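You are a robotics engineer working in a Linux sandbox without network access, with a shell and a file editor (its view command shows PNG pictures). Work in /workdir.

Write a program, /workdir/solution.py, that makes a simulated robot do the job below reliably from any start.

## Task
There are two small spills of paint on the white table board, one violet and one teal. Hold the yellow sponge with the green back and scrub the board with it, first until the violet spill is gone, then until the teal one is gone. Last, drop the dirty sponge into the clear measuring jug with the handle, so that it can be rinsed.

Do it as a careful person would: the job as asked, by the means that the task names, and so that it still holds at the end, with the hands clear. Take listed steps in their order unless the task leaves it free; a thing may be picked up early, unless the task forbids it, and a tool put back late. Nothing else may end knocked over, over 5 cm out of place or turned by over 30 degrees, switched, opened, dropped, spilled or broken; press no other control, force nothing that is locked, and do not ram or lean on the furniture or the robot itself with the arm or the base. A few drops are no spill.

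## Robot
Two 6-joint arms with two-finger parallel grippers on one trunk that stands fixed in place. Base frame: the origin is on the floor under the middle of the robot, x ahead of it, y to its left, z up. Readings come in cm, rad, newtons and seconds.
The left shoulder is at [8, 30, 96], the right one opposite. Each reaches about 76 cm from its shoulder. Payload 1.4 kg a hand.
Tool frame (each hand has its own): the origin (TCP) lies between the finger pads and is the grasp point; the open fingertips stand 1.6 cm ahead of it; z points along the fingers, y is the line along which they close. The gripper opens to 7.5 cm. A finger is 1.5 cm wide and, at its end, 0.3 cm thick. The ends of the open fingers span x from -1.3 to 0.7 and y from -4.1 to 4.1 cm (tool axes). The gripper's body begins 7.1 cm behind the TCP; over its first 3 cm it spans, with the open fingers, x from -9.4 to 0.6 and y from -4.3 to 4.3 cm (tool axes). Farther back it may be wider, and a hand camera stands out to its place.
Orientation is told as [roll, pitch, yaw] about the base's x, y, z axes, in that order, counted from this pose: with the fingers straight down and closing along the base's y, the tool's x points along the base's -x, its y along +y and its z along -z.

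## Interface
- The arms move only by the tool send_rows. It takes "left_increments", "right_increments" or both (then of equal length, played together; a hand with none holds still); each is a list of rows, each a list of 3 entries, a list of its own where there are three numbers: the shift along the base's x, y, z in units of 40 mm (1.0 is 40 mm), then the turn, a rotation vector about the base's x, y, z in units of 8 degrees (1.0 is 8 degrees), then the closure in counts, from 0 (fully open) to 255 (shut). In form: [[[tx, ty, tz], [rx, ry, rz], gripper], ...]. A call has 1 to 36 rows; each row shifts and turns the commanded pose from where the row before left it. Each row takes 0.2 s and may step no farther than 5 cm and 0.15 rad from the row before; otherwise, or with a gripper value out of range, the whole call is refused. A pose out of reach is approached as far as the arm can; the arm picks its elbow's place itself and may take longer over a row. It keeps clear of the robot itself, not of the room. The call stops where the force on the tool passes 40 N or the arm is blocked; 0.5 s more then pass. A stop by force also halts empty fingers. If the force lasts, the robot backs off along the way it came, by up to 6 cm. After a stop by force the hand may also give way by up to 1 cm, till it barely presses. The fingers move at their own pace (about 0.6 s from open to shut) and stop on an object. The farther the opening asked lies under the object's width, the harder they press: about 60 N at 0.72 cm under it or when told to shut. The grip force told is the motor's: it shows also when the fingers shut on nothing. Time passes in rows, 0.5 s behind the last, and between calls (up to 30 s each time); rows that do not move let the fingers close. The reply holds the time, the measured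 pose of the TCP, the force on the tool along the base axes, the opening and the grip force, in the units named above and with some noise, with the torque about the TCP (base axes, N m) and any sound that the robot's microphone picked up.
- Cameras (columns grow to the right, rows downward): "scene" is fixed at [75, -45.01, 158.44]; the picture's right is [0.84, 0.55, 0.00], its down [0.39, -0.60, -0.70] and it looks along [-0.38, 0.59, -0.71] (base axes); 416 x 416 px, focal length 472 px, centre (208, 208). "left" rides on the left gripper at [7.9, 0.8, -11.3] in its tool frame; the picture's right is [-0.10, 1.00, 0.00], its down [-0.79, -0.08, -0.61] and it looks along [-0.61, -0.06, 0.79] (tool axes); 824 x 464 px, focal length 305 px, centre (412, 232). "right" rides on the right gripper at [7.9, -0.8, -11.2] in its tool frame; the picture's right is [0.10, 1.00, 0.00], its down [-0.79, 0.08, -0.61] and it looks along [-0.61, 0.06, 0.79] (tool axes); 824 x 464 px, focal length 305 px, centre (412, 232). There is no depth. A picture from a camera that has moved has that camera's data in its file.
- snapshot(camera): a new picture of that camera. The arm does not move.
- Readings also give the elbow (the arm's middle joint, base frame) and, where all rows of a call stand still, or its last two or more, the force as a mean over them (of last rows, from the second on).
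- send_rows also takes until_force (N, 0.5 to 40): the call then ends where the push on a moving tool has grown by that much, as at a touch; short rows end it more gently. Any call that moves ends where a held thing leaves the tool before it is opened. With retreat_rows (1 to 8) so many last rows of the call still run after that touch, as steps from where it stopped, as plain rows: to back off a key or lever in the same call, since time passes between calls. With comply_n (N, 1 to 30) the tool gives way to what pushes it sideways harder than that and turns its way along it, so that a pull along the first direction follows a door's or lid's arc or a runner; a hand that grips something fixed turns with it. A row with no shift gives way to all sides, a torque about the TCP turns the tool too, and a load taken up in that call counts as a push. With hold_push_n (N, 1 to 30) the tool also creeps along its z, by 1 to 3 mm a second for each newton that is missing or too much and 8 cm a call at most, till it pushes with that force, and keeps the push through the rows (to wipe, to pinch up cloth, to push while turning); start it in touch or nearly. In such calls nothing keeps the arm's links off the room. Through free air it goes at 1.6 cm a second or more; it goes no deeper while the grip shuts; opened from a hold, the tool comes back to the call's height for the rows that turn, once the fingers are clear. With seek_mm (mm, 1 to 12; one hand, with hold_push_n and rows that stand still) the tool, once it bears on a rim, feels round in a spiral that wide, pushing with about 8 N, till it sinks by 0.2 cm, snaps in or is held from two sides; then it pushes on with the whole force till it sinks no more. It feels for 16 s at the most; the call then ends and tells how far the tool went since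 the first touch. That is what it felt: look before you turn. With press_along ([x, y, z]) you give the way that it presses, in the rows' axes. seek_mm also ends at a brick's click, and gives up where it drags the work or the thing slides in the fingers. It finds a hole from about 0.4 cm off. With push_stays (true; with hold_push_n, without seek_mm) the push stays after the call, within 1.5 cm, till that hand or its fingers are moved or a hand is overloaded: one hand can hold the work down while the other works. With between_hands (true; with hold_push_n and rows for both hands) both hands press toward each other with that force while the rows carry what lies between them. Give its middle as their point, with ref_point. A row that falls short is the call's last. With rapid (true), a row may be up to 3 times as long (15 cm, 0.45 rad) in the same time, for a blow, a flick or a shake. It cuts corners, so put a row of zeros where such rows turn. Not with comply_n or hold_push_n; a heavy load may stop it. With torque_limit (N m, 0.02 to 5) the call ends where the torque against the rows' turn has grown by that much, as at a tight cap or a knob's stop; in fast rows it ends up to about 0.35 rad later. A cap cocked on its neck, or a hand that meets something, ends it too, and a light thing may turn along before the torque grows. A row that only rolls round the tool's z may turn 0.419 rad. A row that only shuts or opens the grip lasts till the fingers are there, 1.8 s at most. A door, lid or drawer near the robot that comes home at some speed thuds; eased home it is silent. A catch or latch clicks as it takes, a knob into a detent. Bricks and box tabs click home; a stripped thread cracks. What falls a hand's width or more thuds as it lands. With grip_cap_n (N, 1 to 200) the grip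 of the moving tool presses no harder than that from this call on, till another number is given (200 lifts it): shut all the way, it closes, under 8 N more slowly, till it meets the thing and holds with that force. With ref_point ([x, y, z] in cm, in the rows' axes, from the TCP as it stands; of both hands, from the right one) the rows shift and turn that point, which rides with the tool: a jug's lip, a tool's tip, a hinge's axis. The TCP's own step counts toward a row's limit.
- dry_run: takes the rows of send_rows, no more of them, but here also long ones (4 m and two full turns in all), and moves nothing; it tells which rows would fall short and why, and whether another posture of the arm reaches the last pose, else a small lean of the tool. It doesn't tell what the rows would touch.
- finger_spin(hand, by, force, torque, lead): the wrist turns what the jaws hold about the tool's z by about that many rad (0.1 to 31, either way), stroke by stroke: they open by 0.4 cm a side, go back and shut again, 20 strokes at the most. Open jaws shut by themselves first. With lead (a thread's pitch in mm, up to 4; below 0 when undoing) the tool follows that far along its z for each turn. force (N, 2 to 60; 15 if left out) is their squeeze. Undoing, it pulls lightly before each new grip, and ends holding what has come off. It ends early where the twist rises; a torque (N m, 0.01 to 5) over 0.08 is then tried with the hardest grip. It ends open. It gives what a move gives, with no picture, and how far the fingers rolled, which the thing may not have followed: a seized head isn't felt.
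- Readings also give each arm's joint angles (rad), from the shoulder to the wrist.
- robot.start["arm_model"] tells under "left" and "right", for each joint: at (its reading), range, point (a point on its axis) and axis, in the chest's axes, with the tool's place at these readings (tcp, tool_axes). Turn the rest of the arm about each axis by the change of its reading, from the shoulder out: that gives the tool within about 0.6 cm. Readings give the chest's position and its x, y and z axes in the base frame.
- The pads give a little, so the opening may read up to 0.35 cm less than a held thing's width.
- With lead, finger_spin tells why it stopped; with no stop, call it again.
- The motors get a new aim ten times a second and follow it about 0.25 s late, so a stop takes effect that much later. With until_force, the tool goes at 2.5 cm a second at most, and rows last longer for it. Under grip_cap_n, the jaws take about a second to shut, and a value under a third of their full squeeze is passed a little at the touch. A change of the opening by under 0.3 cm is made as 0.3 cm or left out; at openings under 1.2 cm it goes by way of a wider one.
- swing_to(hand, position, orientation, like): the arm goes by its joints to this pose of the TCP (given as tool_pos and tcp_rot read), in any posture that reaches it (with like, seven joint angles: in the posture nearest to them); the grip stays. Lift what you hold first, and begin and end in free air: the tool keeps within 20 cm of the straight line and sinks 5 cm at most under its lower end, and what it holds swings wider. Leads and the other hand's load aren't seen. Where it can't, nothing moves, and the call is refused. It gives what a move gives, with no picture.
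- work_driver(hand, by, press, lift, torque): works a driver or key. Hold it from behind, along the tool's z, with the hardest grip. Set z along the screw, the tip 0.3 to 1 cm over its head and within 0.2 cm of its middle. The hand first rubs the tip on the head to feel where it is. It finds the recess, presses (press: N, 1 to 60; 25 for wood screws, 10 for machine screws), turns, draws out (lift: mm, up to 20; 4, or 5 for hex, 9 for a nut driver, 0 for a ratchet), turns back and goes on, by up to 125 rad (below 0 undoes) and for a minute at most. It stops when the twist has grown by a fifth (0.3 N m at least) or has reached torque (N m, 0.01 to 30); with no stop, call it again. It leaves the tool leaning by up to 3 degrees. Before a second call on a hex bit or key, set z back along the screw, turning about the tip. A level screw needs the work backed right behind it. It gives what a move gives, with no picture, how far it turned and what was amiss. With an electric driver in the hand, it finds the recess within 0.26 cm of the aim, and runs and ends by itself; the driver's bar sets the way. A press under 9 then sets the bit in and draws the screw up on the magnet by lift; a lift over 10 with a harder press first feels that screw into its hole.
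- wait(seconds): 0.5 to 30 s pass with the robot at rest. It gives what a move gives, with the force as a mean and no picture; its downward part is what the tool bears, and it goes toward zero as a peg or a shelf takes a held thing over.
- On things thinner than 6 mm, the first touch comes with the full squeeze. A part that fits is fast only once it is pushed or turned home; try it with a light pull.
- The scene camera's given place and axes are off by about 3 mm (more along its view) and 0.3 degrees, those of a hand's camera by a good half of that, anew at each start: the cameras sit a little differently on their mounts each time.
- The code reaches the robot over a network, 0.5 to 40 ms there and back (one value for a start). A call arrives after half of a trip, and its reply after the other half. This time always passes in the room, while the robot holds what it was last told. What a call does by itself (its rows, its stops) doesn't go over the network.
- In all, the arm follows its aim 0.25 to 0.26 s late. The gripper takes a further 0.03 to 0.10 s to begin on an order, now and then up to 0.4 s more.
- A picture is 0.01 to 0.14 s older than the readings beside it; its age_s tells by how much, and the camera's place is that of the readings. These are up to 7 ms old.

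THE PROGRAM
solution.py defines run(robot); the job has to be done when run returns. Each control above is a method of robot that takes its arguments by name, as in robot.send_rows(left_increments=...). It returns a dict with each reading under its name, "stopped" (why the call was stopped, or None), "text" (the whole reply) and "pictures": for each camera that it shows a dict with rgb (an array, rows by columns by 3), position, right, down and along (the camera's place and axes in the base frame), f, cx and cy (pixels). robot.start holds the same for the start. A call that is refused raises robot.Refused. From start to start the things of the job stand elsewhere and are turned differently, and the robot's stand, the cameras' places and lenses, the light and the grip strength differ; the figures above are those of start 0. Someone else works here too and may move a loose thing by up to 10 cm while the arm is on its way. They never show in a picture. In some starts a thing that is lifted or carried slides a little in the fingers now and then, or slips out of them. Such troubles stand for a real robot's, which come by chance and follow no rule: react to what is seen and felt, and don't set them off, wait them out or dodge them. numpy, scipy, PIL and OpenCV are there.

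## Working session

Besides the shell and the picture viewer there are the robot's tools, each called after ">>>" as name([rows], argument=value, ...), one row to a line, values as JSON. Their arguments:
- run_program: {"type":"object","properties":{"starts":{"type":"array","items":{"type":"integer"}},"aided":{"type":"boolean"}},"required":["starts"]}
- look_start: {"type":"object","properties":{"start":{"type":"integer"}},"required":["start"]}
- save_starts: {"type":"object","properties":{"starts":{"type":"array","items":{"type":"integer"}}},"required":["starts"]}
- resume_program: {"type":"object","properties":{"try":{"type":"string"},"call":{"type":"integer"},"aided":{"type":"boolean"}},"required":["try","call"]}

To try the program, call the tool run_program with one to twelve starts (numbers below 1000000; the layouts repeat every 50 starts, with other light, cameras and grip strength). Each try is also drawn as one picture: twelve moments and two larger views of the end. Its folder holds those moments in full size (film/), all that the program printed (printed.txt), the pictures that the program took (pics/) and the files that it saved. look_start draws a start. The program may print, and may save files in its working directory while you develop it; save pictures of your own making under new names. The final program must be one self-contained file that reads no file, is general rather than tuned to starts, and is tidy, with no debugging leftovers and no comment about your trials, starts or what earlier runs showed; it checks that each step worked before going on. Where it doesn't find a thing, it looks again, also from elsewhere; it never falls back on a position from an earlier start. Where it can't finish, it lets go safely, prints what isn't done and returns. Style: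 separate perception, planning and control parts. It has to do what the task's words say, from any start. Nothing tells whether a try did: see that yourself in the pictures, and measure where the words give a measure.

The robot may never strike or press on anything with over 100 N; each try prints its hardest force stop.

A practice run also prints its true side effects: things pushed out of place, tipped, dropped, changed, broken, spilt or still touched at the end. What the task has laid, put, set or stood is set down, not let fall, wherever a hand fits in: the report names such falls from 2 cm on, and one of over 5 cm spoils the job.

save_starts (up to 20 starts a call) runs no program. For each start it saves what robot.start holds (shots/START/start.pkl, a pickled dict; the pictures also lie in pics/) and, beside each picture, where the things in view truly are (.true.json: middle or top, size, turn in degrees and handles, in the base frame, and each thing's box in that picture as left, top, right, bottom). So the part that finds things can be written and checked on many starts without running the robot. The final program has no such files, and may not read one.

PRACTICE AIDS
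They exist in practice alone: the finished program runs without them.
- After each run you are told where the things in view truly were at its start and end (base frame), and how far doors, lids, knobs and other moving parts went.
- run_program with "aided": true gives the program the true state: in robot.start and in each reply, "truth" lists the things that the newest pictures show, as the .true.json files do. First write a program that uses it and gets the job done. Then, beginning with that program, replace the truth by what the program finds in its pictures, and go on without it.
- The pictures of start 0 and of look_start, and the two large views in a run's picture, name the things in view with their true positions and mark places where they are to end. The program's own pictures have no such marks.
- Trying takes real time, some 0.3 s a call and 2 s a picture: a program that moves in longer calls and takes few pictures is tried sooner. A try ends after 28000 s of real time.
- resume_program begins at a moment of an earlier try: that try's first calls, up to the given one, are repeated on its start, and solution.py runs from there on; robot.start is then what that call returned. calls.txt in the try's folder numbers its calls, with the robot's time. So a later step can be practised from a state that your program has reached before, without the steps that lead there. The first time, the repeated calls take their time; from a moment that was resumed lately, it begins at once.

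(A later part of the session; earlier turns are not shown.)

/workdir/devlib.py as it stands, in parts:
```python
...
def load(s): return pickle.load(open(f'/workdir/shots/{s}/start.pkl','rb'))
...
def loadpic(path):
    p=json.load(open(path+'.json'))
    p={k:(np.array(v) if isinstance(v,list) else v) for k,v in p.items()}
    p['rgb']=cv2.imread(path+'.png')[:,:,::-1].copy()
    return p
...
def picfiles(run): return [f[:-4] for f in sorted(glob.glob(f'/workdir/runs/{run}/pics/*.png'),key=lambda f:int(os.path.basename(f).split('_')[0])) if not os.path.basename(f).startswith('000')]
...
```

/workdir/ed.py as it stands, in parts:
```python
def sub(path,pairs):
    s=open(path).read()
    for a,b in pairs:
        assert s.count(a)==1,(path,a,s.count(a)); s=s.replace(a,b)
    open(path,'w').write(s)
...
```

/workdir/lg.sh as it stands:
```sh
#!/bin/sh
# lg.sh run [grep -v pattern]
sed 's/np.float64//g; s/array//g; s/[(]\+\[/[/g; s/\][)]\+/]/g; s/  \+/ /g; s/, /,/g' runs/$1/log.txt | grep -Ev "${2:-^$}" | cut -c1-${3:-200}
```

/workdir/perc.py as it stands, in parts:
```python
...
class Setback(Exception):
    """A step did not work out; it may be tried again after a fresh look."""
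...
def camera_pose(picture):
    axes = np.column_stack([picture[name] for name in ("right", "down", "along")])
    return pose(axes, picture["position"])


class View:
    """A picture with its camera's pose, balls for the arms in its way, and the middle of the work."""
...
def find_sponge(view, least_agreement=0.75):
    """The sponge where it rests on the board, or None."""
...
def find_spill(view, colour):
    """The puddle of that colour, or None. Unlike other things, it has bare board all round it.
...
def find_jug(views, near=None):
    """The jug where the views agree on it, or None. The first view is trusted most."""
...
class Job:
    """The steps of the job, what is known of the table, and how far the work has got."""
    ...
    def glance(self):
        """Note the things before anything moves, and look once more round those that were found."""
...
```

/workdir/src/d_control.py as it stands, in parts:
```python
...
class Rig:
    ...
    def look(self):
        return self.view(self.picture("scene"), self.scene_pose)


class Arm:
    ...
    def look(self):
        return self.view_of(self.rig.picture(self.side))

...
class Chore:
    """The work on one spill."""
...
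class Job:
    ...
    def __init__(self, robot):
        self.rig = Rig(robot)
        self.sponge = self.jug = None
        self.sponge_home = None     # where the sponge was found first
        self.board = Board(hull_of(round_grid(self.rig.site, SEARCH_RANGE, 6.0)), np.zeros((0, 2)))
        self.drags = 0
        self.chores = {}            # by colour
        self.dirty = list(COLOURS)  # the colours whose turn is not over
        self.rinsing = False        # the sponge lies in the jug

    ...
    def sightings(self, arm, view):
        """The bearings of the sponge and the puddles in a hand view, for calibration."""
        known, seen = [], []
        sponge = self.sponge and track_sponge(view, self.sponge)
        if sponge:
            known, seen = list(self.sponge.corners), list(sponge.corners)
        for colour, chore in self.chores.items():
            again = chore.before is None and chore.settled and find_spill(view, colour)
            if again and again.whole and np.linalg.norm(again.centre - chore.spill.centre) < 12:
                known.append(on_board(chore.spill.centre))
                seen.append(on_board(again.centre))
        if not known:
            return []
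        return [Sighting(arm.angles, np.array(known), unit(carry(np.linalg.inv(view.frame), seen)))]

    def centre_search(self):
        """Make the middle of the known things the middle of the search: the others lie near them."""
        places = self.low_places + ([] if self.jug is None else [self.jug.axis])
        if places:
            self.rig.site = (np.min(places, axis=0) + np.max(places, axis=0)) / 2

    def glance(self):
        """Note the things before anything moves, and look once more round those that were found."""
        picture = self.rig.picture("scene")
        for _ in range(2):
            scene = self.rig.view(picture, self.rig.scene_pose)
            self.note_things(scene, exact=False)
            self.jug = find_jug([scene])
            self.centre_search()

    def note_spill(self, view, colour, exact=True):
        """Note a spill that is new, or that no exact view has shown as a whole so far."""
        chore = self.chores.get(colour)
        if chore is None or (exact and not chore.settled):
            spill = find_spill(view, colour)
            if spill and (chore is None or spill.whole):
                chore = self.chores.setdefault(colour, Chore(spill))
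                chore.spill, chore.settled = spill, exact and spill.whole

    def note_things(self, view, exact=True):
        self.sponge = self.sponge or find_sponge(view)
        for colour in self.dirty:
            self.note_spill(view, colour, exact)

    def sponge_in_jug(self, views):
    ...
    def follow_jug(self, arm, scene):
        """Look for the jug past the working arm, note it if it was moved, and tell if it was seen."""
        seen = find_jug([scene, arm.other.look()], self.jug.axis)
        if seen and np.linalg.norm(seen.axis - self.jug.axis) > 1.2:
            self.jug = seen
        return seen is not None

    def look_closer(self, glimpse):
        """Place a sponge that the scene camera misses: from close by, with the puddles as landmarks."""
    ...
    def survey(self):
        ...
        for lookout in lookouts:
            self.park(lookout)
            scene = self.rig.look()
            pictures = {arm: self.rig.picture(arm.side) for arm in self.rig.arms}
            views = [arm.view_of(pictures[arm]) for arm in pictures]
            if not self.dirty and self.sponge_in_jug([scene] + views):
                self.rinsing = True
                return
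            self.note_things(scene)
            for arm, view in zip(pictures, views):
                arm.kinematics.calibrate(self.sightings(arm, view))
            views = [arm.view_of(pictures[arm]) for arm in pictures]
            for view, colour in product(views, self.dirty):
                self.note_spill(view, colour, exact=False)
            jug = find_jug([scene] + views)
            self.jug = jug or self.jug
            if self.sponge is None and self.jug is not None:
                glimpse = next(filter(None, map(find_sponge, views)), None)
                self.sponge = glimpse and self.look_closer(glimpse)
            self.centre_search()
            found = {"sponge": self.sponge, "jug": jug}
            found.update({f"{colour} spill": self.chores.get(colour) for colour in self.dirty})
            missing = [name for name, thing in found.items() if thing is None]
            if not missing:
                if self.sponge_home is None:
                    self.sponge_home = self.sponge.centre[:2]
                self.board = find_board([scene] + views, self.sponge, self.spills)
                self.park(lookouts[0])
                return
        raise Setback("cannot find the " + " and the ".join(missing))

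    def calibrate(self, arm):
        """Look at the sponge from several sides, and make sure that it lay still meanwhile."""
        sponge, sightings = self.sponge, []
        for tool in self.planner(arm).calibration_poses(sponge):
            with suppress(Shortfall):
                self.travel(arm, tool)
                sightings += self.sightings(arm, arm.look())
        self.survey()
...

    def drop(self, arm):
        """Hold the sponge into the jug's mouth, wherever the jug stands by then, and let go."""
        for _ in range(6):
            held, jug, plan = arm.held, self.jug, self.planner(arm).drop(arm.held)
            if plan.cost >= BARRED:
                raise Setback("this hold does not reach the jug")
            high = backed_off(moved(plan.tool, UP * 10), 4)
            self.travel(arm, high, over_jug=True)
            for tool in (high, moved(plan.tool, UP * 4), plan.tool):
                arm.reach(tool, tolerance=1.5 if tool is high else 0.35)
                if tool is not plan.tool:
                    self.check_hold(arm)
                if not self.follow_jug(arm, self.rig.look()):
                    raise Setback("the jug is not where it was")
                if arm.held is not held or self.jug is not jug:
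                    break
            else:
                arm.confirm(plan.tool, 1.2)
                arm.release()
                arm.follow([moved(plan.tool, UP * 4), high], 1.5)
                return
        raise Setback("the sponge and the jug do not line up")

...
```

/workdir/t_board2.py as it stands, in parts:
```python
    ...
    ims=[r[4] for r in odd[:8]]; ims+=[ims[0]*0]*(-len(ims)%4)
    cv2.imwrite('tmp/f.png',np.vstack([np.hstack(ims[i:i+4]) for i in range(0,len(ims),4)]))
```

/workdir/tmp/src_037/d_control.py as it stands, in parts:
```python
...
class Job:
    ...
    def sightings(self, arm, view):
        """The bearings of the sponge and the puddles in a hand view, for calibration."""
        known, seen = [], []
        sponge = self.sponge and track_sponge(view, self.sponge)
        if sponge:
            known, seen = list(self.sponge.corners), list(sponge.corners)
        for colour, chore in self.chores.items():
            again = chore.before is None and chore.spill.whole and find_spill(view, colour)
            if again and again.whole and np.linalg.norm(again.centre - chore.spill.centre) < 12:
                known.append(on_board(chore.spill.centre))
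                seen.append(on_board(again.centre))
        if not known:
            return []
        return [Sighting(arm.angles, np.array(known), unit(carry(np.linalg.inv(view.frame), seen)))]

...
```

```bash
cd /workdir && ./lg.sh 043_start400627 ' lap | hold |track none|spiral|down' 200 | sed -n 1,48p; for s in 500003 500018 500020 500040 500009; do ./lg.sh 043_start$s ' lap ' 200 | grep -E "closer|SETBACK|remains" | cut -c1-130; done; python3 - <<'E'
from devlib import *
fs=picfiles('043_start400627'); ims=[]
for k in (3,53,54,55,56,59):
    im=cv2.imread(fs[k]+'.png'); im=cv2.resize(im,(int(im.shape[1]*370/im.shape[0]),370)); im=cv2.copyMakeBorder(im,0,0,0,657-im.shape[1],0); cv2.putText(im,'%d '%k+os.path.basename(fs[k]),(5,20),0,0.7,(0,0,255),2); ims.append(im)
cv2.imwrite('tmp/f.png',np.vstack([np.hstack(ims[:3]),np.hstack(ims[3:])]))
E
```

```text
 0.0 1 jug [ 46.43,-15.06],[328,344],5) true [ 46.56 -15.76 -22. ] [('0_scene',0.65,[ 46.4,-15.1]]
 0.0 1 jug [ 46.43,-15.09],[328,344],5) true [ 46.56 -15.76 -22. ] [('0_scene',0.65,[ 46.4,-15.1]]
 11.1 5 park [[ 30.,-42.,106.],[ 0.,15.],[ 28.,34.,110.],[-40.,45.]]
 11.1 8 calib -30.0 [] [0. 0. 0. 0. 0. 0.] [0. 0. 0.]
 11.1 8 calib 30.0 [] [0. 0. 0. 0. 0. 0.] [0. 0. 0.]
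 11.1 8 jug [ 46.4 ,-15.09],[332,344],4) true [ 46.56 -15.76 -22. ] [('1_scene',0.66,[ 46.4,-15.1],('2_right',0.62,[ 46.3,-15.1],('3_left',0.22,[ 45.6,-15.1]]
 17.4 10 park [[ 30.,-42.,106.],[-20.,45.],[ 30.,42.,106.],[-20.,30.]]
 17.4 13 calib -30.0 [] [0. 0. 0. 0. 0. 0.] [0. 0. 0.]
 17.4 13 calib 30.0 [] [0. 0. 0. 0. 0. 0.] [0. 0. 0.]
 17.4 13 jug [ 46.42,-15.11],[324,344],6) true [ 46.56 -15.76 -22. ] [('4_scene',0.67,[ 46.4,-15.1],('5_right',0.27,[ 44.4,-16.3],('6_left',0.31,[ 44.1,-13.7]]
 24.4 15 park [[ 38.,-40.,108.],[20.,30.],[ 30.,16.,110.],[-60.,45.]]
 24.4 18 calib -30.0 [] [0. 0. 0. 0. 0. 0.] [0. 0. 0.]
 24.4 18 calib 30.0 [] [0. 0. 0. 0. 0. 0.] [0. 0. 0.]
 24.4 18 jug [ 46.33,-15.07],[332,344],4) true [ 46.56 -15.76 -22. ] [('7_scene',0.68,[ 46.3,-15.2],('8_right',0.59,[ 46.2,-15.2],('9_left',0.59,[ 46.7,-14.5]]
 28.7 20 calib -30.0 [] [0. 0. 0. 0. 0. 0.] [0. 0. 0.]
 32.5 22 calib -30.0 [] [0. 0. 0. 0. 0. 0.] [0. 0. 0.]
 36.2 24 calib -30.0 [] [0. 0. 0. 0. 0. 0.] [0. 0. 0.]
 39.5 26 calib -30.0 [] [0. 0. 0. 0. 0. 0.] [0. 0. 0.]
 42.6 28 calib -30.0 [] [0. 0. 0. 0. 0. 0.] [0. 0. 0.]
 46.4 30 calib -30.0 [] [0. 0. 0. 0. 0. 0.] [0. 0. 0.]
 50.1 32 calib -30.0 [] [0. 0. 0. 0. 0. 0.] [0. 0. 0.]
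 50.1 32 closer [ 24.85 -33.9 77.6 ] [4.55 3.08 1.6 ] -> [ 24.06,-38.09,77.6 ],[4.55,3.08,1.6 ],153) true [ 24.2 -38.4 77.6]
 56.0 34 park [[ 30.,-42.,106.],[ 0.,15.],[ 28.,34.,110.],[-40.,45.]]
 56.0 34 survey rinsing False sponge [ 24.06,-38.09,77.6 ],[0.,0.,1.] true [ 24.2 -38.4 77.6] {'violet': [ 29.77,-20.67],False),'teal': [ 27.84,-49.32],True)}
 82.7 49 park [[ 30.,-42.,106.],[ 0.,15.],[ 28.,34.,110.],[-40.,45.]]
 82.7 52 calib -30.0 [] [0. 0. 0. 0. 0. 0.] [0. 0. 0.]
 82.7 52 calib 30.0 [] [0. 0. 0. 0. 0. 0.] [0. 0. 0.]
 82.7 52 jug [ 46.44,-15.08],[332,344],4) true [ 46.56 -15.76 -22. ] [('24_scene',0.67,[ 46.3,-15.2],('25_right',0.64,[ 45.9,-14.8],('26_left',0.21,[ 44.2,-12.7]]
 89.4 54 park [[ 30.,-42.,106.],[20.,45.],[ 30.,16.,110.],[-60.,30.]]
 89.4 57 calib -30.0 [] [0. 0. 0. 0. 0. 0.] [0. 0. 0.]
 89.4 57 calib 30.0 [] [0. 0. 0. 0. 0. 0.] [0. 0. 0.]
 89.4 57 jug [ 46.49,-15.02],[328,344],5) true [ 46.56 -15.76 -22. ] [('27_scene',0.53,[ 46.5,-15.1],('28_right',0.42,[ 46.7,-15.3],('29_left',0.74,[ 46.4,-14.8]]
 93.7 59 calib -30.0 [] [0. 0. 0. 0. 0. 0.] [0. 0. 0.]
 97.5 61 calib -30.0 [] [0. 0. 0. 0. 0. 0.] [0. 0. 0.]
101.2 63 calib -30.0 [] [0. 0. 0. 0. 0. 0.] [0. 0. 0.]
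104.3 65 calib -30.0 [] [0. 0. 0. 0. 0. 0.] [0. 0. 0.]
107.5 67 calib -30.0 [] [0. 0. 0. 0. 0. 0.] [0. 0. 0.]
111.2 69 calib -30.0 [] [0. 0. 0. 0. 0. 0.] [0. 0. 0.]
115.0 71 calib -30.0 [] [0. 0. 0. 0. 0. 0.] [0. 0. 0.]
115.0 71 closer [ 24.19 -34.62 77.6 ] [4.55 3.08 1.6 ] -> [ 24.02,-38.09,77.6 ],[4.55,3.08,1.6 ],153) true [ 24.2 -38.4 77.6]
120.7 73 park [[ 30.,-42.,106.],[ 0.,15.],[ 28.,34.,110.],[-40.,45.]]
120.7 73 survey rinsing False sponge [ 24.02,-38.09,77.6 ],[0.,0.,1.] true [ 24.2 -38.4 77.6] {'violet': [ 29.77,-20.67],False),'teal': [ 27.84,-49.32],True)}
120.7 73 calib -30.0 [8,8,8,8,8,8,8] [ 1.3 -0.1 0.7 -1. 1.2 1.5] [-0.04 0.02 -0.04]
120.7 73 choose right 2.2 [ 24.02 -38.09 78.4 ] [-27. -3. 0.] shift None clutter 0.5
123.5 76 jug [ 46.59,-15.12],[328,344],5) true [ 46.56 -15.76 -22. ] [('37_scene',0.67,[ 46.6,-15.1],('38_left',0.23,[ 44.3,-12.7]]
129.2 85 closed in err in tool [0.02 0.03 0.06] seen-plan [-0.26 0.21 0.32] seen-true [-0.43 0.52 0.33]
129.2 86 STOP stopped in row 2 (right hand): the held thing left the tool; the commanded pose is now the
136.8 93 jug [ 46.39,-15.12],[328,344],5) true [ 46.56 -15.76 -22. ] [('46_scene',0.67,[ 46.4,-15.1],('47_left',0.23,[ 45.7,-15.5]]
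 33.7 22 closer [40.57 -9.96 77.6 ] [4.55 3.08 1.6 ] -> [ 40.67,-10.18,77.6 ],[4.55,3.08,1.6 ],127) true [40.9 -9.7 77.6]
 86.6 56 closer [ 40.5 -10.13 77.6 ] [4.55 3.08 1.6 ] -> [ 40.58,-10.12,77.6 ],[4.55,3.08,1.6 ],127) true [40.9 -9.7 77.6]
168.2 106 remains violet [] insight 1.00 ['36_right','37_scene','42_right','43_scene']
229.2 140 remains teal [] insight 1.00 ['45_right','46_scene','51_right','52_scene']
 34.0 22 closer [54.46 1.07 77.6 ] [4.55 3.08 1.6 ] -> [54.27,1.15,77.6 ],[4.55,3.08,1.6 ],31) true [54.1 0.9 77.6]
 86.5 55 closer [54.62 1.14 77.6 ] [4.55 3.08 1.6 ] -> [54.31,1.17,77.6 ],[4.55,3.08,1.6 ],31) true [54.1 0.9 77.6]
170.8 112 remains violet [] insight 1.00 ['36_right','37_scene','42_right','43_scene']
231.1 146 remains teal [] insight 1.00 ['45_right','46_scene','51_right','52_scene']
 34.6 22 closer [29.71 -2.02 77.6 ] [4.55 3.08 1.6 ] -> [29.91,-2.32,77.6 ],[4.55,3.08,1.6 ],105) true [30.1 -1.9 77.6]
 89.2 55 closer [29.73 -2.18 77.6 ] [4.55 3.08 1.6 ] -> [29.93,-2.22,77.6 ],[4.55,3.08,1.6 ],104) true [30.1 -1.9 77.6]
176.0 108 remains violet [] insight 1.00 ['36_right','37_scene','42_right','43_scene']
238.7 143 remains teal [] insight 1.00 ['45_right','46_scene','51_right','52_scene']
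 31.8 22 closer [ 57.29 -12.12 77.6 ] [4.55 3.08 1.6 ] -> [ 57.22,-12.07,77.6 ],[4.55,3.08,1.6 ],133) true [ 57.4 -11.9 77.6]
 79.9 55 closer [ 57.23 -12.11 77.6 ] [4.55 3.08 1.6 ] -> [ 57.26,-12.04,77.6 ],[4.55,3.08,1.6 ],133) true [ 57.4 -11.9 77.6]
172.2 118 remains violet [] insight 1.00 ['37_right','38_scene','43_right','44_scene']
232.3 150 remains teal [] insight 1.00 ['46_right','47_scene','52_right','53_scene']
 33.2 22 closer [ 45.85 -11.85 77.6 ] [4.55 3.08 1.6 ] -> [47.19,-9.75,77.6 ],[4.55,3.08,1.6 ],142) true [ 47.2 -10.3 77.6]
 85.1 55 closer [47.18 -9.78 77.6 ] [4.55 3.08 1.6 ] -> [47.22,-9.79,77.6 ],[4.55,3.08,1.6 ],142) true [ 47.2 -10.3 77.6]
179.1 119 remains violet [] insight 1.00 ['37_right','38_scene','43_right','44_scene']
243.2 156 remains teal [] insight 1.00 ['46_right','47_scene','52_right','53_scene']
243.2 156 SETBACK in drop this hold does not reach the jug
287.6 184 closer [47.31 2.5 77.6 ] [4.55 3.08 1.6 ] -> [48.04,3.34,77.6 ],[4.55,3.08,1.6 ],38) true [47.8 2.8 77.6]
339.7 217 closer [47.29 2.28 77.6 ] [4.55 3.08 1.6 ] -> [47.95,3.29,77.6 ],[4.55,3.08,1.6 ],38) true [47.8 2.8 77.6]
```

View /workdir/tmp/f.png

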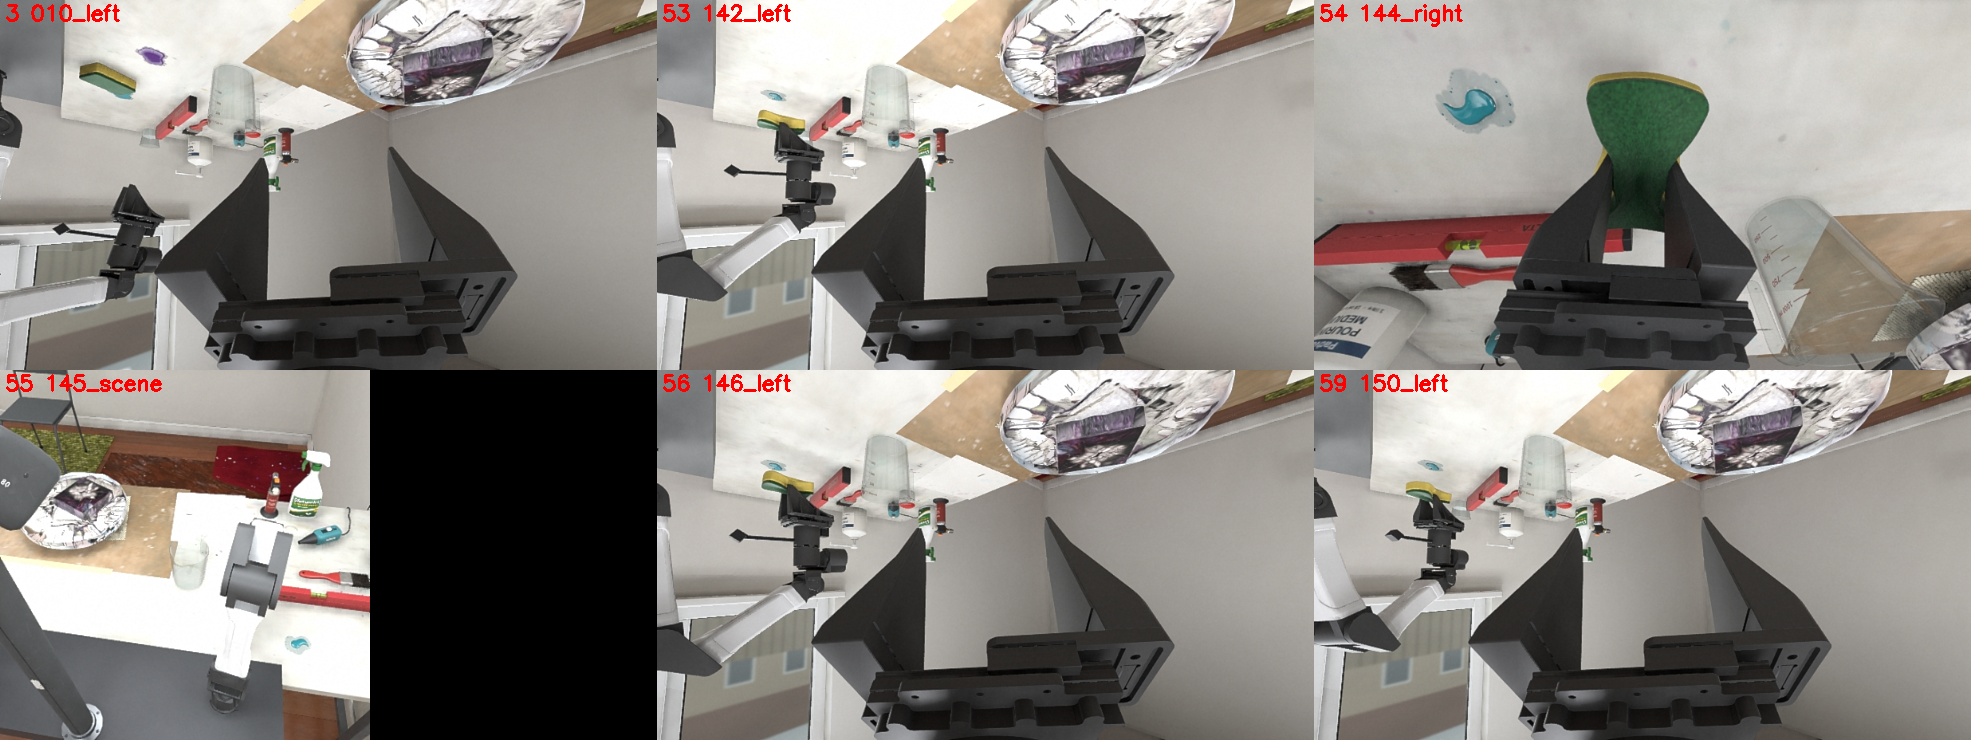

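```bash
cd /workdir && cat > t_gl2.py <<'E'
# spills that the first glance sees whole, against the first survey's scene picture
import sys,glob,os,copy
from perc import *
from devlib import loadpic,picfiles,load
from multiprocessing import Pool
NO=np.array([[0,0,-500,1.]]); START=load(0)
def one(run):
    fs=picfiles(run); k=[p for p in fs if p.endswith('scene')]
    if len(k)<3 or not fs[0].endswith('001_scene'): return None
    d=dict(START); d['pictures']=dict(START['pictures'],scene=loadpic(k[0]))
    class R:
        start=d
        def snapshot(camera): return d
    j=Job(R); j.glance(); p=loadpic(k[1]); v=View(p,camera_pose(p),NO,j.rig.site); out=[]
    for c,ch in j.chores.items():
        s=find_spill(v,c)
        if s and ch.spill.whole: out.append((run,c,round(float(np.linalg.norm(s.centre-ch.spill.centre)),2),round(float(ch.spill.radius-s.radius),2)))
    return out
if __name__=='__main__':
    runs={r.split('start')[1]:r[5:] for r in sorted(glob.glob('runs/*_start*')) if int(r[5:8])>=14}
    R=sum([r for r in Pool(4).map(one,list(runs.values()),1) if r],[])
    print(len(runs),len(R)); R.sort(key=lambda r:-r[2]); print(*R[:8],sep='\n'); R.sort(key=lambda r:-abs(r[3])); print(*R[:5],sep='\n')
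E
python3 t_gl2.py
```

```text
141 226
('030_start804', 'violet', 1.09, -0.41)
('028_start620', 'violet', 0.34, -0.01)
('041_start326177', 'violet', 0.17, -0.03)
('028_start622', 'violet', 0.08, -0.07)
('032_start39', 'violet', 0.08, -0.02)
('016_start417', 'violet', 0.07, -0.03)
('028_start631', 'teal', 0.07, 0.05)
('038_start51001', 'violet', 0.07, 0.03)
('030_start804', 'violet', 1.09, -0.41)
('033_start47', 'violet', 0.04, 0.14)
('043_start500040', 'teal', 0.04, 0.09)
('030_start809', 'teal', 0.02, 0.09)
('027_start277', 'violet', 0.01, 0.09)
```

```bash
cd /workdir && python3 - <<'E'
from ed import *
sub(D,[
('''            self.note_things(scene, exact=False)
            self.jug = find_jug([scene])
            self.centre_search()

    def note_spill(self, view, colour, exact=True):
        """Note a spill that is new, or that no exact view has shown as a whole so far."""
        chore = self.chores.get(colour)
        if chore is None or (exact and not chore.settled):
            spill = find_spill(view, colour)
            if spill and (chore is None or spill.whole):
                chore = self.chores.setdefault(colour, Chore(spill))
                chore.spill, chore.settled = spill, exact and spill.whole

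    def note_things(self, view, exact=True):
        self.sponge = self.sponge or find_sponge(view)
        for colour in self.dirty:
            self.note_spill(view, colour, exact)
''','''            self.note_things(scene)
            self.jug = find_jug([scene])
            self.centre_search()
            for chore in self.chores.values():
                chore.settled = False       # the view is better once the arms are out of the way

    def note_spill(self, view, colour):
        """Note a spill that is new, or whose place is not yet settled by a view of the whole."""
        chore = self.chores.get(colour)
        if chore is None or not chore.settled:
            spill = find_spill(view, colour)
            if spill and (chore is None or spill.whole):
                chore = self.chores.setdefault(colour, Chore(spill))
                chore.spill, chore.settled = spill, spill.whole

    def note_things(self, scene):
        self.sponge = self.sponge or find_sponge(scene)
        for colour in self.dirty:
            self.note_spill(scene, colour)

    def note_glimpses(self, views):
        """Note what only a hand camera sees. From afar, it gives no more than a rough place."""
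        for view, colour in product(views, self.dirty):
            spill = colour not in self.chores and find_spill(view, colour)
            if spill:
                self.chores[colour] = Chore(replace(spill, whole=False))
        if self.sponge is None and self.jug is not None:
            glimpse = next(filter(None, map(find_sponge, views)), None)
            self.sponge = glimpse and self.look_closer(glimpse)
'''),
('''            again = chore.before is None and chore.settled and find_spill(view, colour)''',
 '''            again = chore.before is None and chore.spill.whole and find_spill(view, colour)'''),
('''            for view, colour in product(views, self.dirty):
                self.note_spill(view, colour, exact=False)
            jug = find_jug([scene] + views)
            self.jug = jug or self.jug
            if self.sponge is None and self.jug is not None:
                glimpse = next(filter(None, map(find_sponge, views)), None)
                self.sponge = glimpse and self.look_closer(glimpse)
''','''            jug = find_jug([scene] + views)
            self.jug = jug or self.jug
            self.note_glimpses(views)
'''),
('''        self.drags = 0
''','''        self.jug_lost_at = []       # where the jug stood when it went out of sight under the hand
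        self.drags = 0
'''),
('''                if not self.follow_jug(arm, self.rig.look()):
                    raise Setback("the jug is not where it was")
''','''                self.check_jug(arm)
'''),
('''    def drop(self, arm):
''','''    def check_jug(self, arm):
        """Make sure of the jug's place. If it was lost and found again there, the arm just hides it."""
        hidden = any(np.linalg.norm(place - self.jug.axis) < 1.2 for place in self.jug_lost_at)
        if not self.follow_jug(arm, self.rig.look()) and not hidden:
            self.jug_lost_at.append(self.jug.axis)
            raise Setback("the jug is not seen where it was")

    def drop(self, arm):
'''),
])
E
./build.sh; awk 'length>106' src/*.py; sed -n '/# ---- Looking/,/# ---- Holding/p' src/d_control.py
```

```text
1768 solution.py
    # ---- Looking ----

    def sightings(self, arm, view):
        """The bearings of the sponge and the puddles in a hand view, for calibration."""
        known, seen = [], []
        sponge = self.sponge and track_sponge(view, self.sponge)
        if sponge:
            known, seen = list(self.sponge.corners), list(sponge.corners)
        for colour, chore in self.chores.items():
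            again = chore.before is None and chore.spill.whole and find_spill(view, colour)
            if again and again.whole and np.linalg.norm(again.centre - chore.spill.centre) < 12:
                known.append(on_board(chore.spill.centre))
                seen.append(on_board(again.centre))
        if not known:
            return []
        return [Sighting(arm.angles, np.array(known), unit(carry(np.linalg.inv(view.frame), seen)))]

    def centre_search(self):
        """Make the middle of the known things the middle of the search: the others lie near them."""
        places = self.low_places + ([] if self.jug is None else [self.jug.axis])
        if places:
            self.rig.site = (np.min(places, axis=0) + np.max(places, axis=0)) / 2

    def glance(self):
        """Note the things before anything moves, and look once more round those that were found."""
        picture = self.rig.picture("scene")
        for _ in range(2):
            scene = self.rig.view(picture, self.rig.scene_pose)
            self.note_things(scene)
            self.jug = find_jug([scene])
            self.centre_search()
            for chore in self.chores.values():
                chore.settled = False       # the view is better once the arms are out of the way

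    def note_spill(self, view, colour):
        """Note a spill that is new, or whose place is not yet settled by a view of the whole."""
        chore = self.chores.get(colour)
        if chore is None or not chore.settled:
            spill = find_spill(view, colour)
            if spill and (chore is None or spill.whole):
                chore = self.chores.setdefault(colour, Chore(spill))
                chore.spill, chore.settled = spill, spill.whole

    def note_things(self, scene):
        self.sponge = self.sponge or find_sponge(scene)
        for colour in self.dirty:
            self.note_spill(scene, colour)

    def note_glimpses(self, views):
        """Note what only a hand camera sees. From afar, it gives no more than a rough place."""
        for view, colour in product(views, self.dirty):
            spill = colour not in self.chores and find_spill(view, colour)
            if spill:
                self.chores[colour] = Chore(replace(spill, whole=False))
        if self.sponge is None and self.jug is not None:
            glimpse = next(filter(None, map(find_sponge, views)), None)
            self.sponge = glimpse and self.look_closer(glimpse)

    def sponge_in_jug(self, views):
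        self.jug = find_jug(views) or self.jug
        return is_sponge_in_jug(views, self.jug)

    def follow_jug(self, arm, scene):
        """Look for the jug past the working arm, note it if it was moved, and tell if it was seen."""
        seen = find_jug([scene, arm.other.look()], self.jug.axis)
        if seen and np.linalg.norm(seen.axis - self.jug.axis) > 1.2:
            self.jug = seen
        return seen is not None

    def look_closer(self, glimpse):
        """Place a sponge that the scene camera misses: from close by, with the puddles as landmarks."""
        arm = min(self.rig.arms, key=lambda each: np.linalg.norm(each.kinematics.base - glimpse.centre)
                  + 25 * (not each.calibrated))
        sponge = None
        for tool in self.planner(arm).calibration_poses(glimpse):
            with suppress(Shortfall):
                self.travel(arm, tool)
                picture = self.rig.picture(arm.side)
                arm.kinematics.calibrate(self.sightings(arm, arm.view_of(picture)))
                sponge = find_sponge(arm.view_of(picture), 0.85) or sponge
        return sponge

    def survey(self):
        """Find all things, with the arms out of the way; look from elsewhere for what is missing."""
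        lookouts, self.sponge = self.lookouts(), None
        for lookout in lookouts:
            self.park(lookout)
            scene = self.rig.look()
            pictures = {arm: self.rig.picture(arm.side) for arm in self.rig.arms}
            views = [arm.view_of(pictures[arm]) for arm in pictures]
            if not self.dirty and self.sponge_in_jug([scene] + views):
                self.rinsing = True
                return
            self.note_things(scene)
            for arm, view in zip(pictures, views):
                arm.kinematics.calibrate(self.sightings(arm, view))
            views = [arm.view_of(pictures[arm]) for arm in pictures]
            jug = find_jug([scene] + views)
            self.jug = jug or self.jug
            self.note_glimpses(views)
            self.centre_search()
            found = {"sponge": self.sponge, "jug": jug}
            found.update({f"{colour} spill": self.chores.get(colour) for colour in self.dirty})
            missing = [name for name, thing in found.items() if thing is None]
            if not missing:
                if self.sponge_home is None:
                    self.sponge_home = self.sponge.centre[:2]
                self.board = find_board([scene] + views, self.sponge, self.spills)
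                self.park(lookouts[0])
                return
        raise Setback("cannot find the " + " and the ".join(missing))

    def calibrate(self, arm):
        """Look at the sponge from several sides, and make sure that it lay still meanwhile."""
        sponge, sightings = self.sponge, []
        for tool in self.planner(arm).calibration_poses(sponge):
            with suppress(Shortfall):
                self.travel(arm, tool)
                sightings += self.sightings(arm, arm.look())
        self.survey()
        if np.linalg.norm(self.sponge.corners[:, None] - sponge.corners, axis=2).min(1).max() > 0.8:
            raise Setback("the sponge was moved")
        if len(sightings) < 3:
            raise Setback("the hand camera does not get a good look at the sponge")
        arm.kinematics.calibrate(sightings)
        arm.calibrated = True

    # ---- Holding the sponge ----
```

```bash
cd /workdir && cat build.sh && wc -l src/*.py && awk 'length>106' src/*.py && ls runs 2>/dev/null | tail -5; ls
```

```text
#!/bin/sh
cd /workdir; cat src/*.py > perc.py
if [ "$1" = final ]; then cp perc.py solution.py; else cat perc.py dev_tail.py > solution.py; fi
python3 -c "import solution"; wc -l solution.py
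  146 src/a_head.py
  513 src/b_perception.py
  400 src/c_planning.py
  631 src/d_control.py
 1690 total
043_start500003
043_start500009
043_start500018
043_start500020
043_start500040
build.sh
cal1.py
cal2.py
cal3.py
chk.py
chk2.py
dev_tail.py
devlib.py
ed.py
exp_base.py
faults.py
jug1.py
jug2.py
jug3.py
lg.sh
montage.py
mp.py
mq.py
ov.py
perc.py
perc_old.py
pics
pv.py
runs
shots
solution.py
spfit.py
src
src_009
src_013
src_020
src_030
start0
t1.py
t_ag.py
t_bd.py
t_beam.py
t_board2.py
t_body.py
t_cl.py
t_closer.py
t_decoy.py
t_depth.py
t_depth2.py
t_depth3.py
t_fr.py
t_gap.py
t_gl2.py
t_glance.py
t_hd.py
t_hd2.py
t_hd3.py
t_hd4.py
t_hd5.py
t_hd6.py
t_hd7.py
t_hd8.py
t_kin.py
t_lay.py
t_look.py
t_mv.py
t_perc.py
t_plan.py
t_rem.py
t_rt.py
t_rt2.py
t_seg.py
t_site.py
t_sp.py
t_stale.py
t_sv.py
t_teal.py
t_tr.py
t_virt.py
tmp
```

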